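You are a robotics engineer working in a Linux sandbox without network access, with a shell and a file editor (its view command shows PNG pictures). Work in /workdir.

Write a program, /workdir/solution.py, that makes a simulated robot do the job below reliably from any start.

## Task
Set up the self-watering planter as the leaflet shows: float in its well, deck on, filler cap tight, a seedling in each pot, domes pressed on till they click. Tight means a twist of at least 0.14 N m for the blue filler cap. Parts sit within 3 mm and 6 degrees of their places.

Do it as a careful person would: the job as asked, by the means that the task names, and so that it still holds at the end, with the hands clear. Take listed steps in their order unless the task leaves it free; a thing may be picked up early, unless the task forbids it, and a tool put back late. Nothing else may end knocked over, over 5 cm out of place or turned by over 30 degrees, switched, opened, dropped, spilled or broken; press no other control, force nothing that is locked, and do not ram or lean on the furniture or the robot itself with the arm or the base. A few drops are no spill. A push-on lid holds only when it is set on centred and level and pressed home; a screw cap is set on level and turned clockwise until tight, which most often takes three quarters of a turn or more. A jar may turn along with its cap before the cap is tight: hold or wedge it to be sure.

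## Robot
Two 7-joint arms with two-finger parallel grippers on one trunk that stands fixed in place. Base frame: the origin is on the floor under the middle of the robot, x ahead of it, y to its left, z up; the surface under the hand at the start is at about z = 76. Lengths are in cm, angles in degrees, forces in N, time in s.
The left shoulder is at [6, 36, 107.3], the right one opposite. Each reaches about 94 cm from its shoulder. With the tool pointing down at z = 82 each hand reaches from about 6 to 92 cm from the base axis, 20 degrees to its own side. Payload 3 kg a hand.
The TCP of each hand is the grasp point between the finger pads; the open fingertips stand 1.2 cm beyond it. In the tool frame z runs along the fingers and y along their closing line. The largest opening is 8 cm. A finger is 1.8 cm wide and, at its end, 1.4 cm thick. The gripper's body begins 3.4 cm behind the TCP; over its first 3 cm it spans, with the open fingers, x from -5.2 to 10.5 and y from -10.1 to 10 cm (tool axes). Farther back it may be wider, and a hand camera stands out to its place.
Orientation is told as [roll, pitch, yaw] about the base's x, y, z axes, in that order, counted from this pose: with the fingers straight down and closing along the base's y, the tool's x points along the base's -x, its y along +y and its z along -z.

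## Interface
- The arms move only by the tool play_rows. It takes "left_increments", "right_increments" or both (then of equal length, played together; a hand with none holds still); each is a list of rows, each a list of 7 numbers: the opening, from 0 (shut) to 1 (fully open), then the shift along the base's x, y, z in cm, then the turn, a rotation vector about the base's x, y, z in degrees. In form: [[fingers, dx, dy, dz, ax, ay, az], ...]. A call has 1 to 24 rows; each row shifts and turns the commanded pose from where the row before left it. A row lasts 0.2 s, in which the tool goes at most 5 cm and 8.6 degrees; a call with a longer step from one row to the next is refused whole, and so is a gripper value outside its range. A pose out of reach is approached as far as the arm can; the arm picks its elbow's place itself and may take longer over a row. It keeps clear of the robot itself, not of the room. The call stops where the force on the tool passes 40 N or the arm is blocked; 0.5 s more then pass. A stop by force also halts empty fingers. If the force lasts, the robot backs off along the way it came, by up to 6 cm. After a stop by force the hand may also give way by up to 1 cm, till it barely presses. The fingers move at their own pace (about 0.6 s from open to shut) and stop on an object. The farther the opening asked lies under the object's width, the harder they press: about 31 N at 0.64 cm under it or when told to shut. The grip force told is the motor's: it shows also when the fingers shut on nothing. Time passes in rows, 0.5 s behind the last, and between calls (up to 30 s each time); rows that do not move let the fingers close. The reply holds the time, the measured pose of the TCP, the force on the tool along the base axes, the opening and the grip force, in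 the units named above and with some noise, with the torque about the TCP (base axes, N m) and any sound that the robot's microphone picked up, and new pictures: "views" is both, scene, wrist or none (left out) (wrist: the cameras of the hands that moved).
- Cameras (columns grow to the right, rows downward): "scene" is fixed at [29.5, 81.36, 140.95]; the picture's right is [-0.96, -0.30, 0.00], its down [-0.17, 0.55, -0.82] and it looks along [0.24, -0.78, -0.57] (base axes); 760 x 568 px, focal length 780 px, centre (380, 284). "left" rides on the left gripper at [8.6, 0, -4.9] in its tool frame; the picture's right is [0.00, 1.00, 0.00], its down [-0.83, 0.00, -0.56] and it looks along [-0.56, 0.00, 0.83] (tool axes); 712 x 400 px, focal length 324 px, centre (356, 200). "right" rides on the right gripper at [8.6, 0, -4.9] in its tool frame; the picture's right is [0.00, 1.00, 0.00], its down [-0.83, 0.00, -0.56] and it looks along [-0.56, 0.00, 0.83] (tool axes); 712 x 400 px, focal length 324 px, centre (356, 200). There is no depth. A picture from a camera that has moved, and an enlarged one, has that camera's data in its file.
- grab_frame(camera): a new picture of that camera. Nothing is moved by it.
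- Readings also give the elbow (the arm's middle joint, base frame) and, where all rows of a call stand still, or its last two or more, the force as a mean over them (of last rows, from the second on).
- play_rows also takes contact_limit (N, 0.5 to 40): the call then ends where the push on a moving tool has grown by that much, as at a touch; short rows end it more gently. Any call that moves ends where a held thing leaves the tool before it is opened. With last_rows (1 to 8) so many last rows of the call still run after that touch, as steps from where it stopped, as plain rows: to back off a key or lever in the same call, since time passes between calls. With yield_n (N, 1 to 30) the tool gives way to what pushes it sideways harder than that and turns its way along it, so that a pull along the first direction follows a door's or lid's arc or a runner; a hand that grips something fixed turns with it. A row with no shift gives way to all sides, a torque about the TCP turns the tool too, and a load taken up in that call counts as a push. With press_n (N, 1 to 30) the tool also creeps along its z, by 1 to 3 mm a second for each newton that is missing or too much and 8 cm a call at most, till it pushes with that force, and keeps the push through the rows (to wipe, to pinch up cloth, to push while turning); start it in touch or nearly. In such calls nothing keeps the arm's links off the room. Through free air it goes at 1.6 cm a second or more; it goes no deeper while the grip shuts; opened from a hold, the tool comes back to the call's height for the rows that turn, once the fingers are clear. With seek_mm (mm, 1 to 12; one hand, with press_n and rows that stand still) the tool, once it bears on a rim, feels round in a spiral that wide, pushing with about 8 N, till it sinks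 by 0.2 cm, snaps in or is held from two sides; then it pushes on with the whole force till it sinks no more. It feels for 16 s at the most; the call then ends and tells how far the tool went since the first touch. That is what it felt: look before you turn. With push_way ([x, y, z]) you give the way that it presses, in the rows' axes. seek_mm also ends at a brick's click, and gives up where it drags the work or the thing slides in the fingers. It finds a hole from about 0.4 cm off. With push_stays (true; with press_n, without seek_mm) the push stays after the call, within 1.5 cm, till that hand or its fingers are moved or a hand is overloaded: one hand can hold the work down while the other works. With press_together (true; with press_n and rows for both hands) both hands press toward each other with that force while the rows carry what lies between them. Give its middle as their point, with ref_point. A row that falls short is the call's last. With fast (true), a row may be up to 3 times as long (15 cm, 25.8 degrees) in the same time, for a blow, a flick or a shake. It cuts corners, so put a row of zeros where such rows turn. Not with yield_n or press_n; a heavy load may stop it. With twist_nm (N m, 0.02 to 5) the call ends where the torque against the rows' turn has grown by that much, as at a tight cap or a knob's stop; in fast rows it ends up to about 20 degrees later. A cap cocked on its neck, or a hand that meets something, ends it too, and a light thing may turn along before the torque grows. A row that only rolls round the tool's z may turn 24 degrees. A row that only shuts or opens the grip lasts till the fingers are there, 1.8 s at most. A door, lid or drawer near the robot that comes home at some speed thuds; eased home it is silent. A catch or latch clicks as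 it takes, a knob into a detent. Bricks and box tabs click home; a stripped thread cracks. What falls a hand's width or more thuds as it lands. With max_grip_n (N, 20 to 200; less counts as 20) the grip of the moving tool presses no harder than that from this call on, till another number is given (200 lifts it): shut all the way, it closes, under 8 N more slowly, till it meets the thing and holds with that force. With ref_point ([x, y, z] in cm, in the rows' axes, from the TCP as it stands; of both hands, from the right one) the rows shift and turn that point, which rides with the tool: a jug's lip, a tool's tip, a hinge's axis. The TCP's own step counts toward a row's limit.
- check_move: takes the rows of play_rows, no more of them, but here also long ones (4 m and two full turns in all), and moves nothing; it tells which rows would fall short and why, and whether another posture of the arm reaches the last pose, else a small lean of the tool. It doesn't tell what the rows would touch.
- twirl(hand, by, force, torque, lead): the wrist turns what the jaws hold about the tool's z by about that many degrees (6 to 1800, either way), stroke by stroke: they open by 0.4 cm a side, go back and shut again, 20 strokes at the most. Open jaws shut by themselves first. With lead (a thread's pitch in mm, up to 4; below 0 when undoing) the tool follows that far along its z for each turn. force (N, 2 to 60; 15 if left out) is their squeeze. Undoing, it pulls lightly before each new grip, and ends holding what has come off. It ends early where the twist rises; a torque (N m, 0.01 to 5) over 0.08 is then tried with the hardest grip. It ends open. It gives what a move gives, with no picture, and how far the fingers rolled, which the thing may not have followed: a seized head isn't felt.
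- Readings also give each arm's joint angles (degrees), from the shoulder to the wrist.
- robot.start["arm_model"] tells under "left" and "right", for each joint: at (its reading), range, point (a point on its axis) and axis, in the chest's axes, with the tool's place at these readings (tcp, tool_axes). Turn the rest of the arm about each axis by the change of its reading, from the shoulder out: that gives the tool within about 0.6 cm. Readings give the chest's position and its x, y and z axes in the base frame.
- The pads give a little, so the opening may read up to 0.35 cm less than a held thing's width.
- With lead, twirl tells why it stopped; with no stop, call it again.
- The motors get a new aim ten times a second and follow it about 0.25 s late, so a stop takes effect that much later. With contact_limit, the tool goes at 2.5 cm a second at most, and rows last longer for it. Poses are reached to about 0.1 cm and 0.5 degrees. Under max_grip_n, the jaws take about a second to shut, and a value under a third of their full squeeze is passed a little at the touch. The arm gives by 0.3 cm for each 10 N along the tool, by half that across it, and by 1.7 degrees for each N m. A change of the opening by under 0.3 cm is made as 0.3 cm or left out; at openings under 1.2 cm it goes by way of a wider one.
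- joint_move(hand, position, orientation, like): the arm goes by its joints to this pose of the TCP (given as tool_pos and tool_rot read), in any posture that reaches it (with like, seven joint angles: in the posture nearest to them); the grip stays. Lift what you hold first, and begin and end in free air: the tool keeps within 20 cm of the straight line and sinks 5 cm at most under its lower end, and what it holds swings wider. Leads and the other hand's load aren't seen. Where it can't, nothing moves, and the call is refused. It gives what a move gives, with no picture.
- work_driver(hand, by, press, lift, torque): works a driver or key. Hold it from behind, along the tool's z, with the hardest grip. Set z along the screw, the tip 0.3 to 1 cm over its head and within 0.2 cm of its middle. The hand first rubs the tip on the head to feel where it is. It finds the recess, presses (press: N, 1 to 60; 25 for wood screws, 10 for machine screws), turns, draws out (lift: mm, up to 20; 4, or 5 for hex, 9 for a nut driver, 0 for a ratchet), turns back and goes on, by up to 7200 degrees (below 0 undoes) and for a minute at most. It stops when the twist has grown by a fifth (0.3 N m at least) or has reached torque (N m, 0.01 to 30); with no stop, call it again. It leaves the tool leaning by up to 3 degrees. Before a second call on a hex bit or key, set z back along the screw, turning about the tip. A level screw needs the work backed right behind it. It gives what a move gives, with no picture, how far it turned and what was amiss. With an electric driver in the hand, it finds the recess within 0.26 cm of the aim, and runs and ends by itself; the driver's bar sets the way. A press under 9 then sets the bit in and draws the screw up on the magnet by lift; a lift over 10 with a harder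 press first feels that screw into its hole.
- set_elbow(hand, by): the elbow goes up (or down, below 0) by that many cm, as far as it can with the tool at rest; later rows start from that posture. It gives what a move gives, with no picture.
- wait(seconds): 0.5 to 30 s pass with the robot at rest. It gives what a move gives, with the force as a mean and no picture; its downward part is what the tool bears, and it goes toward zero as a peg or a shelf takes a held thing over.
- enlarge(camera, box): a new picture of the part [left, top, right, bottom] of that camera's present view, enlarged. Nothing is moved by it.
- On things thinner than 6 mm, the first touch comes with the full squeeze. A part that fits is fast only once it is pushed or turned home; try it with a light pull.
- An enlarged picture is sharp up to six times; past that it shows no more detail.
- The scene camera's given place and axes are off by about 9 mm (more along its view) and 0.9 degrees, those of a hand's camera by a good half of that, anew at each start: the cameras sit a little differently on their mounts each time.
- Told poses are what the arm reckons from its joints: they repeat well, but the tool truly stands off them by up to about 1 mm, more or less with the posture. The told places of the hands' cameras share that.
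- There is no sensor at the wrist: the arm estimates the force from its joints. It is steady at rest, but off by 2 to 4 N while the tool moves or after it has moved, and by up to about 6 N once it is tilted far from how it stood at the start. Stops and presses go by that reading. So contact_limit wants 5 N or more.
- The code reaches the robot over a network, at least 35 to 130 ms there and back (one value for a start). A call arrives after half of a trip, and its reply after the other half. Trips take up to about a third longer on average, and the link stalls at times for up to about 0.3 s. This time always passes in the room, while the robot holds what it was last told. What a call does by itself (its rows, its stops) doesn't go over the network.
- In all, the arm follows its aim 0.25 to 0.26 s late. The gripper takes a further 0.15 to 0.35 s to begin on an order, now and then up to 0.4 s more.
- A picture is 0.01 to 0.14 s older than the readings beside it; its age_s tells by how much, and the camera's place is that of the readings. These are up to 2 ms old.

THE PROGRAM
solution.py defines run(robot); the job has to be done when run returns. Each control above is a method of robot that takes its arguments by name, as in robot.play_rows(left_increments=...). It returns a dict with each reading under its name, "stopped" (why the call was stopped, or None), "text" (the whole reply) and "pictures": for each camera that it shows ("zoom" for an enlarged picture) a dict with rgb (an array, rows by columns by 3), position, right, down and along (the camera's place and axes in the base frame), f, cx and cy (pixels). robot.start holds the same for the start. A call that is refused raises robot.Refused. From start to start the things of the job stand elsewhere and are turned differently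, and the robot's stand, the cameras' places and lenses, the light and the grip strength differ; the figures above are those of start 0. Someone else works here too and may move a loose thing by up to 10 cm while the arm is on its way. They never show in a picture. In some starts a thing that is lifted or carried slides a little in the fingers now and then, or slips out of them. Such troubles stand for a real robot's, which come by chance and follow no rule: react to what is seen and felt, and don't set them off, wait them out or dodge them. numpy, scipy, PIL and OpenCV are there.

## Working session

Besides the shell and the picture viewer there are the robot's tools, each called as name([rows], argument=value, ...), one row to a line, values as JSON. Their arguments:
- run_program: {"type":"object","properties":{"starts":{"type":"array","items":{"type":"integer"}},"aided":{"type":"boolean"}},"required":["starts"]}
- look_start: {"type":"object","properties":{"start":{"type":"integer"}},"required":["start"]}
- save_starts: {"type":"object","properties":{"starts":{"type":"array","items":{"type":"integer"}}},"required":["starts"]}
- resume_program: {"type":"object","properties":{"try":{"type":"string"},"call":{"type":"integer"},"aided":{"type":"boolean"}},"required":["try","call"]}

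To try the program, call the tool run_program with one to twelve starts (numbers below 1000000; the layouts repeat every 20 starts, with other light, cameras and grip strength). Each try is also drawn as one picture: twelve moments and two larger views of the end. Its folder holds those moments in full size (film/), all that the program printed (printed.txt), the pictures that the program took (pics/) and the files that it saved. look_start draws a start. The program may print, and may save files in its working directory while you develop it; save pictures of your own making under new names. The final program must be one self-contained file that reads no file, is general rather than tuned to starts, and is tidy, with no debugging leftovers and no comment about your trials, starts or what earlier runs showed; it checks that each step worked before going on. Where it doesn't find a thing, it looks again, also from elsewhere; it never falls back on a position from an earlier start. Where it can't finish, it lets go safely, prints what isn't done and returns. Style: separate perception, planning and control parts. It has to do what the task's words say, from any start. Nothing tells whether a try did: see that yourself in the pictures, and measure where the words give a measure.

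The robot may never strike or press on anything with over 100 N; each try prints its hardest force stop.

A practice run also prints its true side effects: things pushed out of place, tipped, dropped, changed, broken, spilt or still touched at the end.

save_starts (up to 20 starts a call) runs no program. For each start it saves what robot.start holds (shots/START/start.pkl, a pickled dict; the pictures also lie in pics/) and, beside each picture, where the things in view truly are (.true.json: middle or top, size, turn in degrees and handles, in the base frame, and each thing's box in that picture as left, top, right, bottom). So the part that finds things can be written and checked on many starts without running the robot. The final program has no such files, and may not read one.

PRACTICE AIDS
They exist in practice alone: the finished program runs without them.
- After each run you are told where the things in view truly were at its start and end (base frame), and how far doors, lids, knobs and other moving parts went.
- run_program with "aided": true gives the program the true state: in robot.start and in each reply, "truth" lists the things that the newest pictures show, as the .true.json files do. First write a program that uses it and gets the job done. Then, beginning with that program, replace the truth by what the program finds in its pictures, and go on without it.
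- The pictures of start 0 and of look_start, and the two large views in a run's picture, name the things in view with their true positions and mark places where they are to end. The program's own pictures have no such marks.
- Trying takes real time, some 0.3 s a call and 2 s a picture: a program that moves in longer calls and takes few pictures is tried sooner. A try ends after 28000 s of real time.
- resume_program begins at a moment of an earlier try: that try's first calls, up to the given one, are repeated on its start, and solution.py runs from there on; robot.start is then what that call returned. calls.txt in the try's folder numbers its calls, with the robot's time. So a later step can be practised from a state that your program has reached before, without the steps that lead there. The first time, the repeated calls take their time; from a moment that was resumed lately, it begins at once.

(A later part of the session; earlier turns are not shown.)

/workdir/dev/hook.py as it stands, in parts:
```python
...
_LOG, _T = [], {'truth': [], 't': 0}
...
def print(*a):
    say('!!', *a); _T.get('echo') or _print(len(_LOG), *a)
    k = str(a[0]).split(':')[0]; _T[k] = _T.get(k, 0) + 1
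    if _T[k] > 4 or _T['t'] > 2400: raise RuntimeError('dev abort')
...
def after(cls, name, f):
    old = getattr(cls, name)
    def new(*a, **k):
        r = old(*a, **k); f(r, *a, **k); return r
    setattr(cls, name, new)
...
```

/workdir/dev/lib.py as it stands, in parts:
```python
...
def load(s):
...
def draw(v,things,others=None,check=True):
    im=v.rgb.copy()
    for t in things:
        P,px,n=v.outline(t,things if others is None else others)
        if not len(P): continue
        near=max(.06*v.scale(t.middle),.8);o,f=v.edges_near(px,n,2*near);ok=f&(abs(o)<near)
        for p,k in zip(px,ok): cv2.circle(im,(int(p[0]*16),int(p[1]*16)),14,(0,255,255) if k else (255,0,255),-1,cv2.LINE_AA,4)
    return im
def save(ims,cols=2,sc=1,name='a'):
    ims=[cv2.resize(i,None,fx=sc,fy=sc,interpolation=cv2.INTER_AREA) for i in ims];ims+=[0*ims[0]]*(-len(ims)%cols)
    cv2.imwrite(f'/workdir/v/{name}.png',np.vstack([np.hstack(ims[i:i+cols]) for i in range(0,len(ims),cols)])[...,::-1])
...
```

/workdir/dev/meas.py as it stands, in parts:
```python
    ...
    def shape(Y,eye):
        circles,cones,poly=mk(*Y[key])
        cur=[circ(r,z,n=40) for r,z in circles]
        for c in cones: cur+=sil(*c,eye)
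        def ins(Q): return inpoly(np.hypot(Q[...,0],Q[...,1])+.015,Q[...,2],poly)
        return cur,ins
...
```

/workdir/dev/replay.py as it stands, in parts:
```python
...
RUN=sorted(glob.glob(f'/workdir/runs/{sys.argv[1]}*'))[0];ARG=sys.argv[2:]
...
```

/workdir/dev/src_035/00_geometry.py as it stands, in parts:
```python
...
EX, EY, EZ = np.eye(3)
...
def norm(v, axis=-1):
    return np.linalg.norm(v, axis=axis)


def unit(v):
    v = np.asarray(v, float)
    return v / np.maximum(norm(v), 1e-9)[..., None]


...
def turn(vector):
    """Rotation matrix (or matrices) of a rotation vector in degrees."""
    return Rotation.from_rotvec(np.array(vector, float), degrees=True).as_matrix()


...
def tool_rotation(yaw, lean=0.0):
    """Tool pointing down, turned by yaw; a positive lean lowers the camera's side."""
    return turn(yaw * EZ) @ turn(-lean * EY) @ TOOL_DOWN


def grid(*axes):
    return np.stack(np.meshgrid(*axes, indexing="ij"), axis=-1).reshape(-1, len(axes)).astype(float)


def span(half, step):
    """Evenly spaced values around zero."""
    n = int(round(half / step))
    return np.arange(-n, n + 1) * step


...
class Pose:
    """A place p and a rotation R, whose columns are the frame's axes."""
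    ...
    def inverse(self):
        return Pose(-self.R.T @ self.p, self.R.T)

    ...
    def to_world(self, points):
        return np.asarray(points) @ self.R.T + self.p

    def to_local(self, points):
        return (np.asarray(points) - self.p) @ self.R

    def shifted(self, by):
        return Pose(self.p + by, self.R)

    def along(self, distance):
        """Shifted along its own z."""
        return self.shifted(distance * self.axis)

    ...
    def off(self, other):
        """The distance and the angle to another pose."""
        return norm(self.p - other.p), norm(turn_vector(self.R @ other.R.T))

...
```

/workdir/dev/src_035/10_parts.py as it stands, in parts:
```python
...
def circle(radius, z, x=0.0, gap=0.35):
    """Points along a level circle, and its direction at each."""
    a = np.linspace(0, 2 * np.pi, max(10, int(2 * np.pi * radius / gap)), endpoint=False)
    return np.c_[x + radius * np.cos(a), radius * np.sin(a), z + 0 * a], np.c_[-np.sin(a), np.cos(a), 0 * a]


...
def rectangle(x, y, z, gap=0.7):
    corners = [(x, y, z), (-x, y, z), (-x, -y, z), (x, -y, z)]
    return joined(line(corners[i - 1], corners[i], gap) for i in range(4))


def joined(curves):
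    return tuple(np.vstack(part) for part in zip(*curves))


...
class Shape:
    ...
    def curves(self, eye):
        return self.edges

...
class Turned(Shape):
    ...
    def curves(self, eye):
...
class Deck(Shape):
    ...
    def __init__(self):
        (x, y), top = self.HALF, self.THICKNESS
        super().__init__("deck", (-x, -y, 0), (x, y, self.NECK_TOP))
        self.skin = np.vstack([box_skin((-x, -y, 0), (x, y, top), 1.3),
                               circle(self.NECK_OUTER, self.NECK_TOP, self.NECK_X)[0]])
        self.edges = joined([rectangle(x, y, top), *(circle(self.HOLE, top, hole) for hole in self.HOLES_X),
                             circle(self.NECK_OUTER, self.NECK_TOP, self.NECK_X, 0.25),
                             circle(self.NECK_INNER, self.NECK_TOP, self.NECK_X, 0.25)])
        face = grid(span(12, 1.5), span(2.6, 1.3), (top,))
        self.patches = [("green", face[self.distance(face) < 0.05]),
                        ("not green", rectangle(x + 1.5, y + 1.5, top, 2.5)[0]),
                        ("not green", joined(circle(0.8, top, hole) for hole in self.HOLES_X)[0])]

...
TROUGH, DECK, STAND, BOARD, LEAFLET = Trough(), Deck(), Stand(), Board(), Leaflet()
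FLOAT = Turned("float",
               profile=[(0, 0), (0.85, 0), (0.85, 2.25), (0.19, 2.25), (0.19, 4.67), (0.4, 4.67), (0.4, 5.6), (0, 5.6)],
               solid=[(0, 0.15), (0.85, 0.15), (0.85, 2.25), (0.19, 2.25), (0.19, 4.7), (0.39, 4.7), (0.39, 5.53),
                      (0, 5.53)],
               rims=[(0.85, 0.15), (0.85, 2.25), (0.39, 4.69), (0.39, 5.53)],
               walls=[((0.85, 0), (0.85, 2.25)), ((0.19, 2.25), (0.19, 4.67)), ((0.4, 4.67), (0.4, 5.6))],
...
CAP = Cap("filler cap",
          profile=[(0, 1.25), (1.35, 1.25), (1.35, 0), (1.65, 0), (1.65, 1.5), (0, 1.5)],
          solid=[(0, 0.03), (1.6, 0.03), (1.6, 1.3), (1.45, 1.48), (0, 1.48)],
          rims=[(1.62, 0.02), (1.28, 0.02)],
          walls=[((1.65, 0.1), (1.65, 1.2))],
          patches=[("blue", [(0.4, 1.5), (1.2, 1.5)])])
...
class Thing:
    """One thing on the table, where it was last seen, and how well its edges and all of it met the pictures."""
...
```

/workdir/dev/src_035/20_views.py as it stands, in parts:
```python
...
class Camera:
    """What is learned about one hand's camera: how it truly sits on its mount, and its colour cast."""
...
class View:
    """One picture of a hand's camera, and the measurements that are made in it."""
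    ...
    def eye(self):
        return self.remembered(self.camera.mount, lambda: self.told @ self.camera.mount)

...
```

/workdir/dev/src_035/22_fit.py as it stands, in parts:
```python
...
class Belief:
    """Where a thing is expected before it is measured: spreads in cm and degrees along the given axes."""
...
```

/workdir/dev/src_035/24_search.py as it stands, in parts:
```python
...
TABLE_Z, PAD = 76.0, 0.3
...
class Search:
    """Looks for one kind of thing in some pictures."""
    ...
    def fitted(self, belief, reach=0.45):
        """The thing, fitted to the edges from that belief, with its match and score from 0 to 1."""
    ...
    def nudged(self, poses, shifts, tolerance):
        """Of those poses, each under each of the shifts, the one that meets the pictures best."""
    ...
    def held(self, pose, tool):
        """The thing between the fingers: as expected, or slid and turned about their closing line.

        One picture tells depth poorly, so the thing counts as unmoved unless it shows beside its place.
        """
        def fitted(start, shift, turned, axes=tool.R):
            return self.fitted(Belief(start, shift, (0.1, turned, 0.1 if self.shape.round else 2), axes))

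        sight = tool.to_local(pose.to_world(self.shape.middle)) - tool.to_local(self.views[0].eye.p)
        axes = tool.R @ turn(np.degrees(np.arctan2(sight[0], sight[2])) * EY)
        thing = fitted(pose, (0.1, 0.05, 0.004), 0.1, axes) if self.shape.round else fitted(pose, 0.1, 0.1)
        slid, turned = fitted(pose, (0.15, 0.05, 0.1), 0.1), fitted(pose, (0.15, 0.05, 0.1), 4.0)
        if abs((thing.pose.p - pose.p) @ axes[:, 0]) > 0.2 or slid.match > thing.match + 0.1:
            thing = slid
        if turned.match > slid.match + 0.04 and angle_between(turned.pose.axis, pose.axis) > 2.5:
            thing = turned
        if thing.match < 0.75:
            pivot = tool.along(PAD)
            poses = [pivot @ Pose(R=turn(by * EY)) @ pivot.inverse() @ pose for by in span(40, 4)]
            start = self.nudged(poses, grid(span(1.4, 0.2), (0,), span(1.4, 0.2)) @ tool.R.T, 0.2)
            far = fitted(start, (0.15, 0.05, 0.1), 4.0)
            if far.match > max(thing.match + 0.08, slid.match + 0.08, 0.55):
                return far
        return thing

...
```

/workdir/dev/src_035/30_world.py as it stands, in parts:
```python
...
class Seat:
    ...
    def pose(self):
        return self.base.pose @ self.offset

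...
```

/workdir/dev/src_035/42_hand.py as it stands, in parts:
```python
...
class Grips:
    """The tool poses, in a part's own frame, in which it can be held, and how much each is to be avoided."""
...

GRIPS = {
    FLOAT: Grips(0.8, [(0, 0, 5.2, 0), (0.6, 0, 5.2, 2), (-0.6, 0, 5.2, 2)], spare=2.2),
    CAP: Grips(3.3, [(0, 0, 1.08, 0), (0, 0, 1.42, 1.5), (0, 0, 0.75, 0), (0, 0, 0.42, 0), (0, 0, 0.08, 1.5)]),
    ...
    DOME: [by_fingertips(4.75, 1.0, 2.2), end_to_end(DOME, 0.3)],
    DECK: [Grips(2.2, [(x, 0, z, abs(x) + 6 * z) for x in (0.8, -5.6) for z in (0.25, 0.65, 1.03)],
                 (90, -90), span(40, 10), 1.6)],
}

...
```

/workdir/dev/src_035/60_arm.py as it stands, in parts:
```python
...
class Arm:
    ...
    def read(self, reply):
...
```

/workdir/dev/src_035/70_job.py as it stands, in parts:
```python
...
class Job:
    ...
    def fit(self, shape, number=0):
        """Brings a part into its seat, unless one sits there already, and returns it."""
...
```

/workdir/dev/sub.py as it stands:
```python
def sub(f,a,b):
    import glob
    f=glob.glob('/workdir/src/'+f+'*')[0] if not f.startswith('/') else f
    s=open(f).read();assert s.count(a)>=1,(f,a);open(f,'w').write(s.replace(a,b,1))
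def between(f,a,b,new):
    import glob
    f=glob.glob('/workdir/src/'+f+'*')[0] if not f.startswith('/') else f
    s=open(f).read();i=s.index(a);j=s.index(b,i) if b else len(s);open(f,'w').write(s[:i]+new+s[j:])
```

```bash
cd /workdir && cat dev/t29.py | head -40; sed -n '/^class Shape/,/^class /p' src/10_parts.py | head -60; cat > dev/t66.py <<'E'
"collect all deck/trough held cases of the logged runs: t66.py RUN..."
import sys,pickle,os
runs=sys.argv[1:]
sys.argv=['x',runs[0],'quiet']
src=open('/workdir/dev/replay.py').read()
a,b=src.split("_T['echo']=True")
exec(a)
CASES=[]
def keepheld(r,s,pose,tool):
    if s.shape is DECK:
        v=s.views[0];q=[q for q in _T['truth'] if 'deck' in q['name']]
        CASES.append(dict(run=runs[0],call=len(_LOG),pose=(pose.p,pose.R),tool=(tool.p,tool.R),mount=(v.camera.mount.p,v.camera.mount.R),cast=v.camera.cast,pic=_LOG[-1][2]['pictures'],opening=norm(v.fingers[0].pose.p-v.fingers[2].pose.p),truth=q))
    elif s.shape is CAP: raise End
after(Search,'held',keepheld)
exec("_T['echo']=True"+b)
pickle.dump(CASES,open(f'/workdir/dev/held_{runs[0]}.pkl','wb'));print(runs[0],len(CASES))
E
python dev/t66.py 035_start84; grep -l "found again deck" runs/*/trace.txt | tr '\n' ' '; grep -h "held deck" runs/03[1-5]*/trace.txt runs/02[67]*/trace.txt | cut -c1-150
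```

```text
"in-hand fit: unmoved, and under made-up slides"
exec(open('/workdir/dev/heldlib.py').read())
rng=np.random.default_rng(0);res={}
for h in HS[int(sys.argv[1])::2]:
    sh=SH[h['name']];P=Pose(*h['pose']);T=Pose(*h['tool']);tr=np.array(h['truth']['centre'])
    if sh is TROUGH or norm(P.to_world(sh.middle)-tr)>.25 or abs(P.tilt-h['truth']['tilt'])>2.5: continue
    v=hview(h);S=Search(sh,[v],None);f=S.held(P,T)
    row=[f.match,norm((P.to_world(sh.middle)-tr)[:2]),norm((f.middle-tr)[:2]),norm(f.pose.p-P.p),angle_between(f.pose.axis,P.axis)]
    if row[3]>.25 or row[4]>1.5: print('moved',h['run'],h['call'],sh.name,np.round(row,2))
    for shift,ang in((.4,0),(.3,8),(.7,18)):
        piv=T.along(PAD);Q=(piv@Pose(R=turn(rng.choice([-1,1])*ang*EY))@piv.inverse()@P).shifted(shift*unit(EZ+.5*rng.normal()*T.R[:,0]))
        g=S.held(Q,T);row+=[norm((g.pose.p-P.p)[:2]),abs(g.pose.p-P.p)[2],angle_between(g.pose.axis,P.axis)]
    res.setdefault(sh.name,[]).append(row)
pickle.dump(res,open(f'/workdir/v/r{sys.argv[1]}.pkl','wb'))
class Shape:
    """A box. Other shapes tell their own solid, edges and colours."""

    round = False

    def __init__(self, name, low, high):
        self.name, self.low, self.high = name, np.array(low, float), np.array(high, float)
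        self.middle, self.height = (self.low + self.high) / 2, self.high[2]
        self.skin = box_skin(low, high, max(1.0, max(self.high - self.low) / 16))
        self.edges = rectangle(high[0], high[1], high[2])
        self.patches = []

    def distance(self, points):
        """Signed distance to the room that the thing takes up."""
        return box_distance(points, self.low, self.high)

    def opaque(self, points):
        return self.distance(points) < -0.03

    def curves(self, eye):
        return self.edges

    def hides(self, points, eye):
        """Which of the points the thing covers for that eye."""
        way = eye - points + 1e-9
        a, b = (self.low - points) / way, (self.high - points) / way
        enter, leave = np.minimum(a, b).max(axis=1).clip(0), np.maximum(a, b).min(axis=1).clip(max=1)
        hit = enter < leave
        along = enter[hit, None] + (leave - enter)[hit, None] * np.linspace(0.1, 0.99, 20) ** 1.6
        hit[hit] = self.opaque(points[hit, None] + along[..., None] * way[hit, None]).any(axis=1)
        return hit

    def outline(self, eye):
        """The points and directions of the edges that show from there."""
        points, tangents = self.curves(eye)
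        shown = ~self.hides(points, eye)
        return points[shown], tangents[shown]


class Turned(Shape):
035_start84 4
runs/016_start1/trace.txt runs/019_start16/trace.txt runs/022_start18/trace.txt runs/023_start13/trace.txt runs/023_start19/trace.txt runs/023_start2/trace.txt runs/023_start27/trace.txt runs/025_start1/trace.txt runs/025_start3/trace.txt runs/025_start8/trace.txt runs/027_start69/trace.txt runs/033_start65/trace.txt runs/035_start84/trace.txt   218 149   held deck m0.76 slid [-0.01 -0.01 -0.01] [0.03 0.01 0.38]  err[ 0.07 -0.01  0.01] tilt 0.2/0 yaw-0.4
  210 144   held deck m0.74 slid [-0.03  0.03 -0.03] [0.05 0.01 0.28]  err[-0.   -0.09  0.  ] tilt 0.2/0 yaw-0.2
  264 174   held deck m0.80 slid [-0.08  0.05 -0.01] [-0.1  -0.09 -0.03]  err[-0.03 -0.11  0.02] tilt 0.2/0 yaw-0.2
  215 148   held deck m0.83 slid [-0.   -0.04  0.01] [-0.03  0.01 -0.04]  err[-0.08 -0.    0.1 ] tilt 0.2/0 yaw0.2
  220 148   held deck m0.76 slid [ 0.   -0.03  0.  ] [ 0.   -0.02 -0.02]  err[ 0.01 -0.04 -0.03] tilt 0.1/0 yaw-0.0
  254 170   held deck m0.77 slid [0.   0.03 0.01] [-0.03 -0.03  0.07]  err[-0.04 -0.1  -0.07] tilt 0.3/0 yaw-0.0
  208 145   held deck m0.75 slid [ 0.1  -0.08  0.01] [ 0.03 -0.02 -0.37]  err[-0.02 -0.04  0.01] tilt 0.2/0 yaw0.4
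  214 147   held deck m0.79 slid [0.01 0.08 0.01] [-0.01  0.03  0.39]  err[-0.03 -0.01 -0.01] tilt 0.2/0 yaw-0.3
  215 148   held deck m0.83 slid [-0.   -0.04  0.01] [-0.03  0.01 -0.04]  err[-0.08 -0.    0.1 ] tilt 0.2/0 yaw0.2
  393 230   held deck m0.79 slid [-0.   -0.03  0.02] [ 0.03 -0.02  0.03]  err[-0.04 -0.06  0.03] tilt 0.4/0 yaw0.2
  258 171   held deck m0.79 slid [ 0.03  0.02 -0.  ] [-0.05 -0.    0.21]  err[ 0.01  0.   -0.04] tilt 0.1/0 yaw-0.5
  213 145   held deck m0.79 slid [-0.03  0.04  0.01] [0.04 0.   0.15]  err[ 0.02  0.04 -0.04] tilt 0.2/0 yaw-0.1
  212 144   held deck m0.81 slid [ 0.04 -0.04  0.03] [ 0.01 -0.03  0.12]  err[ 0.02 -0.02  0.01] tilt 0.2/0 yaw-0.1
  209 147   held deck m0.79 slid [ 0.02 -0.05  0.02] [ 0.   -0.   -0.39]  err[-0.01  0.02  0.  ] tilt 0.2/0 yaw0.5
  299 204   held deck m0.76 slid [-0.01  0.04  0.05] [ 0.05 -0.03 -0.18]  err[0.06 0.01 0.06] tilt 0.1/0 yaw-0.3
  220 148   held deck m0.79 slid [ 0.    0.07 -0.02] [-0.06 -0.03 -0.06]  err[-0.05  0.01  0.03] tilt 0.1/0 yaw0.0
  248 174   held deck m0.80 slid [-0.    0.    0.02] [-0.02 -0.01  0.05]  err[-0.08 -0.   -0.02] tilt 0.2/0 yaw0.0
  233 168   held deck m0.82 slid [-0.02 -0.01 -0.01] [ 0.01 -0.01  0.06]  err[-0.01 -0.05 -0.03] tilt 0.1/0 yaw0.2
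  258 173   held deck m0.73 slid [-0.05 -0.01 -0.02] [ 0.07 -0.02 -0.14]  err[-0.   -0.02  0.04] tilt 0.1/0 yaw0.4
  246 174   held deck m0.78 slid [-0.04  0.07 -0.  ] [-0.03 -0.02 -0.28]  err[ 0.05 -0.17  0.05] tilt 0.5/0 yaw-0.3
  234 168   held deck m0.79 slid [ 0.02  0.01 -0.05] [0.01 0.01 0.25]  err[-0.02  0.03 -0.  ] tilt 0.3/0 yaw0.0
  277 187   held deck m0.78 slid [ 0.   -0.07 -0.03] [ 0.03 -0.04 -0.42]  err[ 0.02  0.08 -0.14] tilt 0.3/0 yaw0.2
  306 208   held deck m0.78 slid [ 0.02 -0.03 -0.  ] [-0.02  0.   -0.42]  err[-0.03  0.05 -0.11] tilt 0.1/0 yaw0.5
  212 147   held deck m0.79 slid [ 0.03  0.07 -0.  ] [ 0.01 -0.06  0.04]  err[ 0.03 -0.05 -0.01] tilt 0.3/0 yaw0.0
  255 170   held deck m0.79 slid [ 0.02  0.04 -0.01] [-0.05  0.01 -0.12]  err[-0.06  0.08 -0.11] tilt 0.2/0 yaw-0.2
  356 233   held deck m0.57 slid [ 0.07 -0.04  1.37] [-0.01  7.67  0.32]  err[ 0.57 -0.07 -1.22] tilt 7.7/5 yaw-0.6
  358 237   held deck m0.85 slid [-1.17 -0.    0.42] [-0.01  4.67  0.28]  err[ 1.92 -0.14 -0.95] tilt 4.7/13 yaw-0.8
  359 241   held deck m0.84 slid [-0.01 -0.   -0.02] [-0.    0.04  0.04]  err[ 1.94 -0.11 -0.82] tilt 0.3/18 yaw-0.3
  414 280   held deck m0.72 slid [ 0.01 -0.02 -0.  ] [-0.04  0.02 -0.05]  err[-0.03 -0.05  0.07] tilt 0.1/0 yaw-0.3
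  209 147   held deck m0.80 slid [-0.01  0.    0.23] [ 0.03 -0.   -0.36]  err[0.04 0.03 0.07] tilt 0.4/1 yaw0.3
  200 144   held deck m0.80 slid [ 0.05 -0.05 -0.  ] [-0.02 -0.02  0.06]  err[ 0.01 -0.06  0.15] tilt 0.2/0 yaw-0.0
  255 172   held deck m0.78 slid [ 0.02  0.02 -0.01] [ 0.09 -0.08  0.  ]  err[ 0.   -0.01  0.13] tilt 0.3/0 yaw0.4
  210 144   held deck m0.81 slid [ 0.03  0.05 -0.01] [-0.03 -0.05  0.02]  err[ 0.05 -0.04  0.  ] tilt 0.0/0 yaw0.0
  250 172   held deck m0.77 slid [0.02 0.03 0.01] [ 0.03  0.   -0.02]  err[-0.01  0.03  0.03] tilt 0.1/0 yaw-0.4
  243 170   held deck m0.79 slid [0.04 0.06 0.02] [ 0.05  0.01 -0.09]  err[ 0.06 -0.03 -0.01] tilt 0.5/0 yaw-0.1
  206 145   held deck m0.79 slid [-0.05 -0.02 -0.02] [0.02 0.   0.32]  err[0.03 0.02 0.04] tilt 0.2/0 yaw-0.3
  200 144   held deck m0.75 slid [ 0.08 -0.01  0.01] [-0.02  0.02 -0.1 ]  err[-0.05 -0.01 -0.02] tilt 0.3/0 yaw0.2
  212 144   held deck m0.79 slid [ 0.02 -0.    0.02] [-0.01 -0.02  0.06]  err[ 0.06 -0.12 -0.05] tilt 0.2/0 yaw0.0
  210 147   held deck m0.73 slid [ 0.05 -0.04  0.01] [ 0.03  0.   -0.18]  err[-0.02  0.07 -0.02] tilt 0.1/0 yaw-0.5
  209 145   held deck m0.78 slid [-0.06  0.12  0.01] [ 0.03 -0.05  0.08]  err[ 0.02 -0.02 -0.04] tilt 0.4/0 yaw-0.1
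  220 148   held deck m0.78 slid [0.01 0.04 0.  ] [ 0.01  0.02 -0.58]  err[ 0.01  0.06 -0.1 ] tilt 0.3/0 yaw-0.3
  269 174   held deck m0.78 slid [0.04 0.04 0.03] [-0.03  0.    0.27]  err[-0.05 -0.05 -0.01] tilt 0.1/0 yaw-0.2
  325 212   held deck m0.75 slid [ 0.03  0.01 -0.04] [0.04 0.08 0.09]  err[-0.07  0.01 -0.02] tilt 0.2/1 yaw0.1
  381 250   held deck m0.73 slid [ 0.09 -0.04  0.01] [-0.03 -0.06  0.03]  err[-0.04 -0.04 -0.05] tilt 0.2/1 yaw-0.0
  505 308   held deck m0.73 slid [ 0.05 -0.   -0.04] [ 0.01 -0.15  0.32]  err[-0.03 -0.04 -0.05] tilt 0.4/1 yaw-0.2
  240 168   held deck m0.81 slid [ 0.01 -0.05  0.  ] [ 0.02 -0.   -0.14]  err[ 0.05 -0.05 -0.02] tilt 0.1/0 yaw0.0
  256 170   held deck m0.82 slid [0.03 0.02 0.04] [ 0.02 -0.05  0.03]  err[ 0.08 -0.08 -0.12] tilt 0.3/0 yaw0.4
  212 147   held deck m0.80 slid [-0.01  0.   -0.02] [ 0.04 -0.06  0.05]  err[-0.01 -0.03 -0.  ] tilt 0.3/0 yaw-0.2
```

```bash
cd /workdir && cat dev/heldlib.py; sed -n '/^def draw/,$p' dev/lib.py; cat > dev/t67.py <<'E'
exec(open('/workdir/dev/lib.py').read())
import pickle
C=pickle.load(open('/workdir/dev/held_035_start84.pkl','rb'))
def mk(h):
    cam=Camera();cam.mount=Pose(*h['mount']);cam.cast=h['cast'];p=next(iter(h['pic'].values()))
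    return View(cam,{**p,'rgb':cv2.imdecode(p['rgb'],-1)},Pose(*h['tool']),h['opening'])
h=C[0];v=mk(h);P=Pose(*h['pose']);T=Pose(*h['tool']);print(h['truth'],P.to_world(DECK.middle),P.to_local(v.eye.p))
S=Search(DECK,[v],None);ims=[]
piv=T.along(PAD)
for by in (-8,-5,-2,0,2,5,8):
    Q=piv@Pose(R=turn(by*EY))@piv.inverse()@P
    f=S.fitted(Belief(Q,(.15,.05,.1),(.1,4,2),T.R));print(by,f.match,f.score,f.pose.tilt,f.middle)
    if by in(-5,0,5): ims+=[draw(v,[Thing(DECK,Q)],[]),draw(v,[f],[])]
save(ims,2,1)
E
python dev/t67.py
```

```text
exec(open('/workdir/dev/lib.py').read())
SH={s.name:s for s in (TROUGH,DECK,FLOAT,CAP,POT,PLUG,DOME)}
HS=[h for f in sorted(glob.glob('/workdir/dev/held_*.pkl')) for h in pickle.load(open(f,'rb'))]
def hview(h):
    c=Camera();c.mount=Pose(*h['mount']);c.cast=h['cast']
    return View(c,{**h['pic'],'rgb':cv2.imdecode(h['pic']['rgb'],-1)},Pose(*h['tool']),h['opening'])
def draw(v,things,others=None,check=True):
    im=v.rgb.copy()
    for t in things:
        P,px,n=v.outline(t,things if others is None else others)
        if not len(P): continue
        near=max(.06*v.scale(t.middle),.8);o,f=v.edges_near(px,n,2*near);ok=f&(abs(o)<near)
        for p,k in zip(px,ok): cv2.circle(im,(int(p[0]*16),int(p[1]*16)),14,(0,255,255) if k else (255,0,255),-1,cv2.LINE_AA,4)
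    return im
def save(ims,cols=2,sc=1,name='a'):
    ims=[cv2.resize(i,None,fx=sc,fy=sc,interpolation=cv2.INTER_AREA) for i in ims];ims+=[0*ims[0]]*(-len(ims)%cols)
    cv2.imwrite(f'/workdir/v/{name}.png',np.vstack([np.hstack(ims[i:i+cols]) for i in range(0,len(ims),cols)])[...,::-1])
def of(th,sh): return [t for t in th if t.shape is sh]
[{'name': 'green planter deck', 'centre': [55.3, 0.8, 89.5], 'size': [25.8, 6.2, 2.1], 'yaw': 90.0, 'tilt': 5, 'foot_top_z': [88.1, 91.0]}] [55.47  0.76 89.59] [0.77 8.96 1.48]
-8 0.6504248526689644 0.23517883851518268 4.7603683937759165 [55.31  0.79 89.56]
-5 0.641499902720137 0.23251563445601164 4.562311712949606 [55.26  0.8  89.56]
-2 0.6496763963722981 0.22856791073287003 4.609729401986368 [55.27  0.79 89.56]
0 0.3717853095910203 0.11719327176894906 0.7964447952679996 [55.43  0.79 89.56]
2 0.5506052033584481 0.3452290728977834 7.028615980399797 [55.53  0.76 89.48]
5 0.5571895616506618 0.3517176687889376 7.032730647559273 [55.52  0.76 89.48]
8 0.3717426429569153 0.16823390843629887 7.591777623206342 [55.54  0.77 89.52]
```

View /workdir/v/a.png

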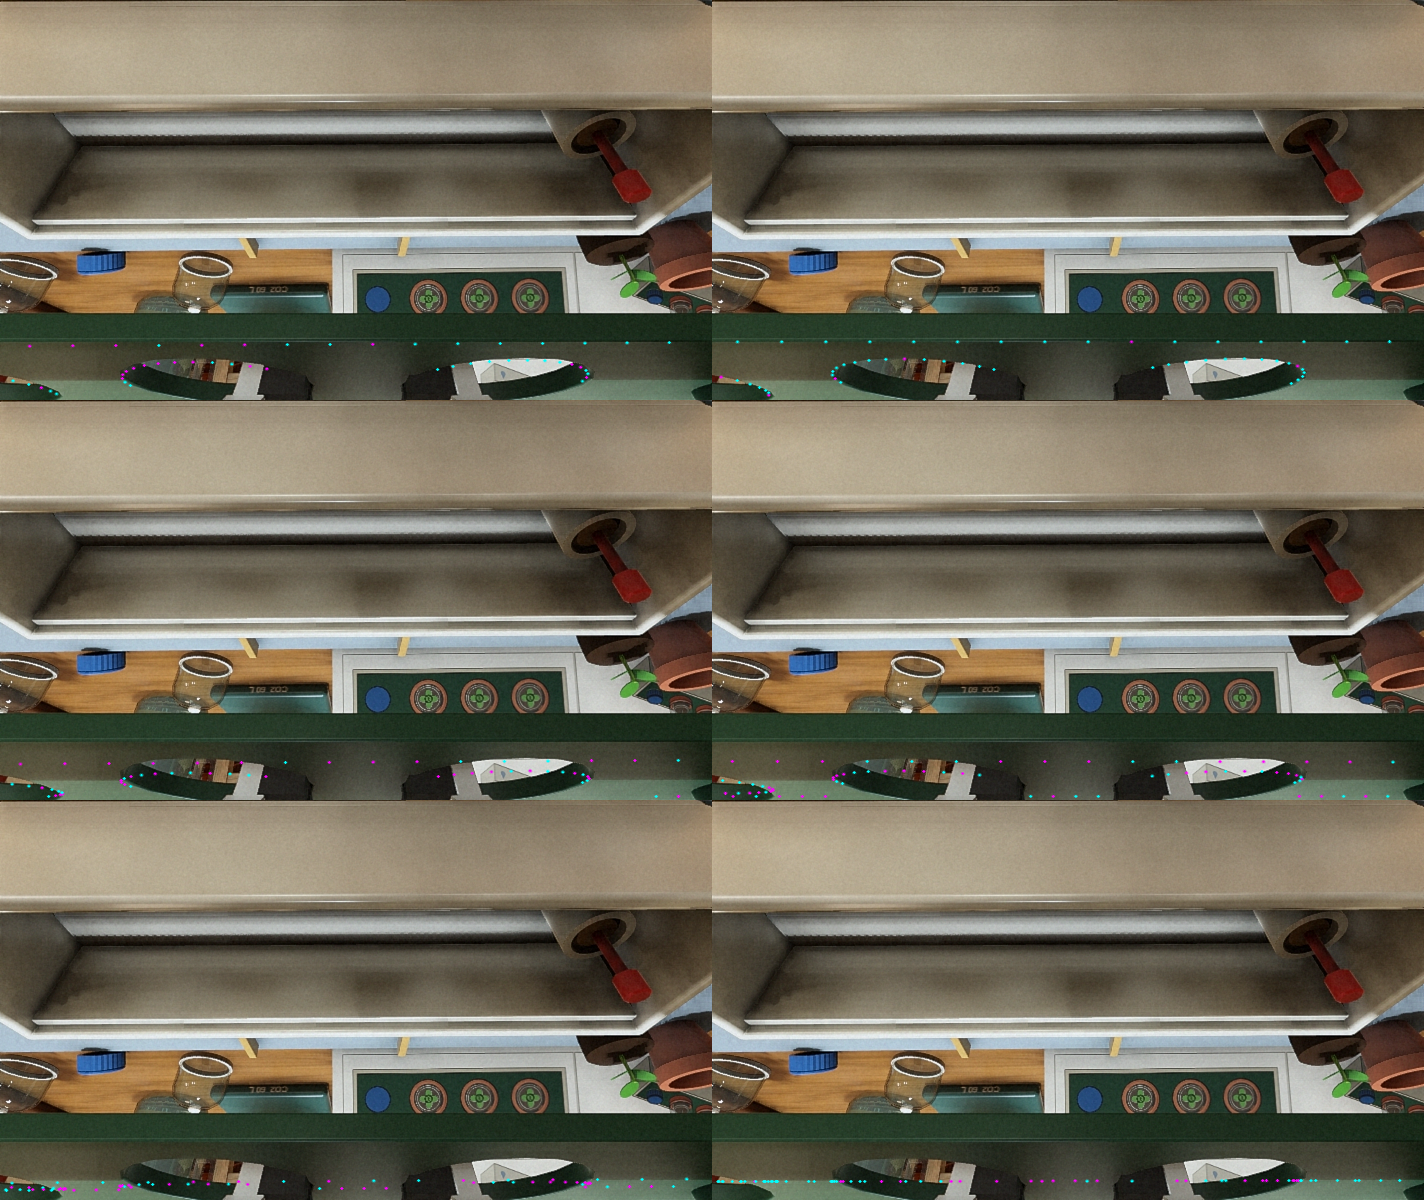

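```bash
cd /workdir && mv dev/held_035_start84.pkl dev/deckheld_035_start84.pkl && sed -i 's#dev/held_#dev/deckheld_#' dev/t66.py dev/t67.py && sed -n '/^def tool_rotation/,/^def /p' src/00_geometry.py && python - <<'E'
exec(open('/workdir/dev/lib.py').read())
for l in (-20,0,20):
    for y in (90,-90):
        print(l,y,(Pose([0,0,0.25],tool_rotation(y,l)).along(-PAD)).to_world(np.array([8.6,0,-4.9])))
E
ls dev/t4*.py dev/t5*.py | xargs -I{} sh -c 'echo -n "{} "; head -1 {} | cut -c1-120'
```

```text
def tool_rotation(yaw, lean=0.0):
    """Tool pointing down, turned by yaw; a positive lean lowers the camera's side."""
    return turn(yaw * EZ) @ turn(-lean * EY) @ TOOL_DOWN


def grid(*axes):
-20 90 [-0.   -6.3   8.08]
-20 -90 [-0.    6.3   8.08]
0 90 [-0.   -8.6   5.45]
0 -90 [-0.    8.6   5.45]
20 90 [-0.   -9.86  2.2 ]
20 -90 [-0.    9.86  2.2 ]
dev/t4.py import pickle,numpy as np,cv2
dev/t40.py "belief vs truth at a refit_planter call: t40.py RUN call"
dev/t41.py "refit_planter candidates"
dev/t42.py import sys
dev/t43.py "Monte-Carlo of dropped parts: t43.py seed0 seed1 [shape]"
dev/t44.py "draw MC cases from above"
dev/t45.py "why no shove"
dev/t46.py "dump the world at a call: t46.py RUN call"
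dev/t47.py "height maps of clutter in all stored worlds"
dev/t48.py "offline job plans with routes; clearance to the soda head"
dev/t49.py "replay up to a call and go on till the next take; prints the trace's tail"
dev/t5.py "detection on logged surveys"
dev/t50.py import sys
dev/t51.py exec(open('/workdir/dev/wd.py').read())
dev/t52.py exec(open('/workdir/dev/wd.py').read())
dev/t53.py exec(open('/workdir/dev/wd.py').read())
dev/t54.py exec(open('/workdir/dev/wd.py').read())
dev/t55.py import sys
dev/t56.py import glob,re,sys
dev/t57.py import pickle,sys,numpy as np
dev/t58.py "cap lowering: tool pose and true tilt, call by call"
dev/t59.py import glob,re,sys
```

```bash
cd /workdir && python - <<'E'
exec(open('/workdir/dev/sub.py').read())
sub('42','''    DECK: [Grips(2.2, [(x, 0, z, abs(x) + 6 * z) for x in (0.8, -5.6) for z in (0.25, 0.65, 1.03)],
                 (90, -90), span(40, 10), 1.6)],
''','''    DECK: [by_a_web(range(-40, 11, 10), 0), by_a_web((20, 30, 40), 10)],  # the latter hide its face from the camera
''')
sub('42','''GRIPS = {
    FLOAT: Grips(0.8''','''def by_a_web(leans, cost):
    """Grips on the deck between two of its holes."""
    pads = [(x, 0, z, cost + abs(x) + 6 * z) for x in (0.8, -5.6) for z in (0.25, 0.65, 1.03)]
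    return Grips(2.2, pads, (90, -90), leans, 1.6)


GRIPS = {
    FLOAT: Grips(0.8''')
sub('24','''            start = self.nudged(poses, grid(span(1.4, 0.2), (0,), span(1.4, 0.2)) @ tool.R.T, 0.2)
            far = fitted(start, (0.15, 0.05, 0.1), 4.0)
''','''            starts = [self.nudged(poses, grid(span(1.4, 0.2), (0,), span(1.4, 0.2)) @ tool.R.T, 0.2)]
            starts += [start for start in poses if not self.shape.round and start.off(pose)[1] < 18]
            far = max((fitted(start, (0.15, 0.05, 0.1), 4.0) for start in starts), key=lambda fit: fit.match)
''')
sub('10','''        self.edges = joined([rectangle(x, y, top), *(circle(self.HOLE, top, hole) for hole in self.HOLES_X),
                             circle(self.NECK_OUTER, self.NECK_TOP, self.NECK_X, 0.25),
                             circle(self.NECK_INNER, self.NECK_TOP, self.NECK_X, 0.25)])
''','''        self.neck = joined(circle(r, self.NECK_TOP, self.NECK_X, 0.25) for r in (self.NECK_OUTER, self.NECK_INNER))
        self.edges = joined([rectangle(x, y, top), *(circle(self.HOLE, top, hole) for hole in self.HOLES_X), self.neck])
''')
sub('10','''    def distance(self, points):
        x, y = self.HALF
        plate =''','''    def curves(self, eye):
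        """Seen edge on, all the plate's edges fall on one line, and would match any straight edge."""
        return self.neck if abs(eye[2] - self.THICKNESS) < 0.08 * abs(eye[1]) else self.edges

    def distance(self, points):
        x, y = self.HALF
        plate =''')
E
cat >> dev/t67.py <<'E'
rng=np.random.default_rng(0)
for h in (C[0],C[3]):
  v=mk(h);P=Pose(*h['pose']);T=Pose(*h['tool']);S=Search(DECK,[v],None);piv=T.along(PAD)
  f=S.held(P,T);print('held',f.match,f.pose.tilt,f.middle,h['truth'][0]['centre']);P=f.pose
  for shift,ang in ((.4,0),(.3,8),(.3,-8),(.7,15),(.7,-15),(1,4),(0,25),(0,-25)):
    Q=(piv@Pose(R=turn(ang*EY))@piv.inverse()@P).shifted(shift*unit(EZ+.5*rng.normal()*T.R[:,0]))
    g=S.held(Q,T);print(shift,ang,round(g.match,2),np.round(g.pose.off(P),2))
E
python dev/t67.py
```

```text
[{'name': 'green planter deck', 'centre': [55.3, 0.8, 89.5], 'size': [25.8, 6.2, 2.1], 'yaw': 90.0, 'tilt': 5, 'foot_top_z': [88.1, 91.0]}] [55.47  0.76 89.59] [0.77 8.96 1.48]
-8 0.6504248526689644 0.23517883851518268 4.7603683937759165 [55.31  0.79 89.56]
-5 0.641499902720137 0.23251563445601164 4.562311712949606 [55.26  0.8  89.56]
-2 0.6496763963722981 0.22856791073287003 4.609729401986368 [55.27  0.79 89.56]
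0 0.3717853095910203 0.11719327176894906 0.7964447952679996 [55.43  0.79 89.56]
2 0.0 0.0 2.082243932771586 [55.49  0.76 89.59]
5 0.0 0.0 5.0637778411976475 [55.54  0.76 89.59]
8 0.0 0.0 8.05897498682261 [55.58  0.76 89.58]
held 0.6539569491392468 4.724420310612601 [55.3   0.79 89.56] [55.3, 0.8, 89.5]
0.4 0 0.64 [0.1  0.09]
0.3 8 0.65 [0.04 0.04]
0.3 -8 0.65 [0.09 0.15]
0.7 15 0.0 [ 0.73 15.  ]
0.7 -15 0.42 [ 0.78 14.99]
1 4 0.0 [1.01 4.  ]
0 25 0.26 [ 0.19 25.12]
0 -25 0.37 [ 0.16 25.01]
held 0.7188582936690733 0.08710089682380409 [55.37  0.85 89.57] [55.4, 0.9, 89.5]
0.4 0 0.68 [0.08 0.09]
0.3 8 0.71 [0.04 0.18]
0.3 -8 0.71 [0.05 0.17]
0.7 15 0.23 [ 0.82 15.02]
0.7 -15 0.57 [ 0.76 26.9 ]
1 4 0.56 [0.05 6.83]
0 25 0.56 [0.06 6.56]
0 -25 0.57 [ 0.16 11.62]
```

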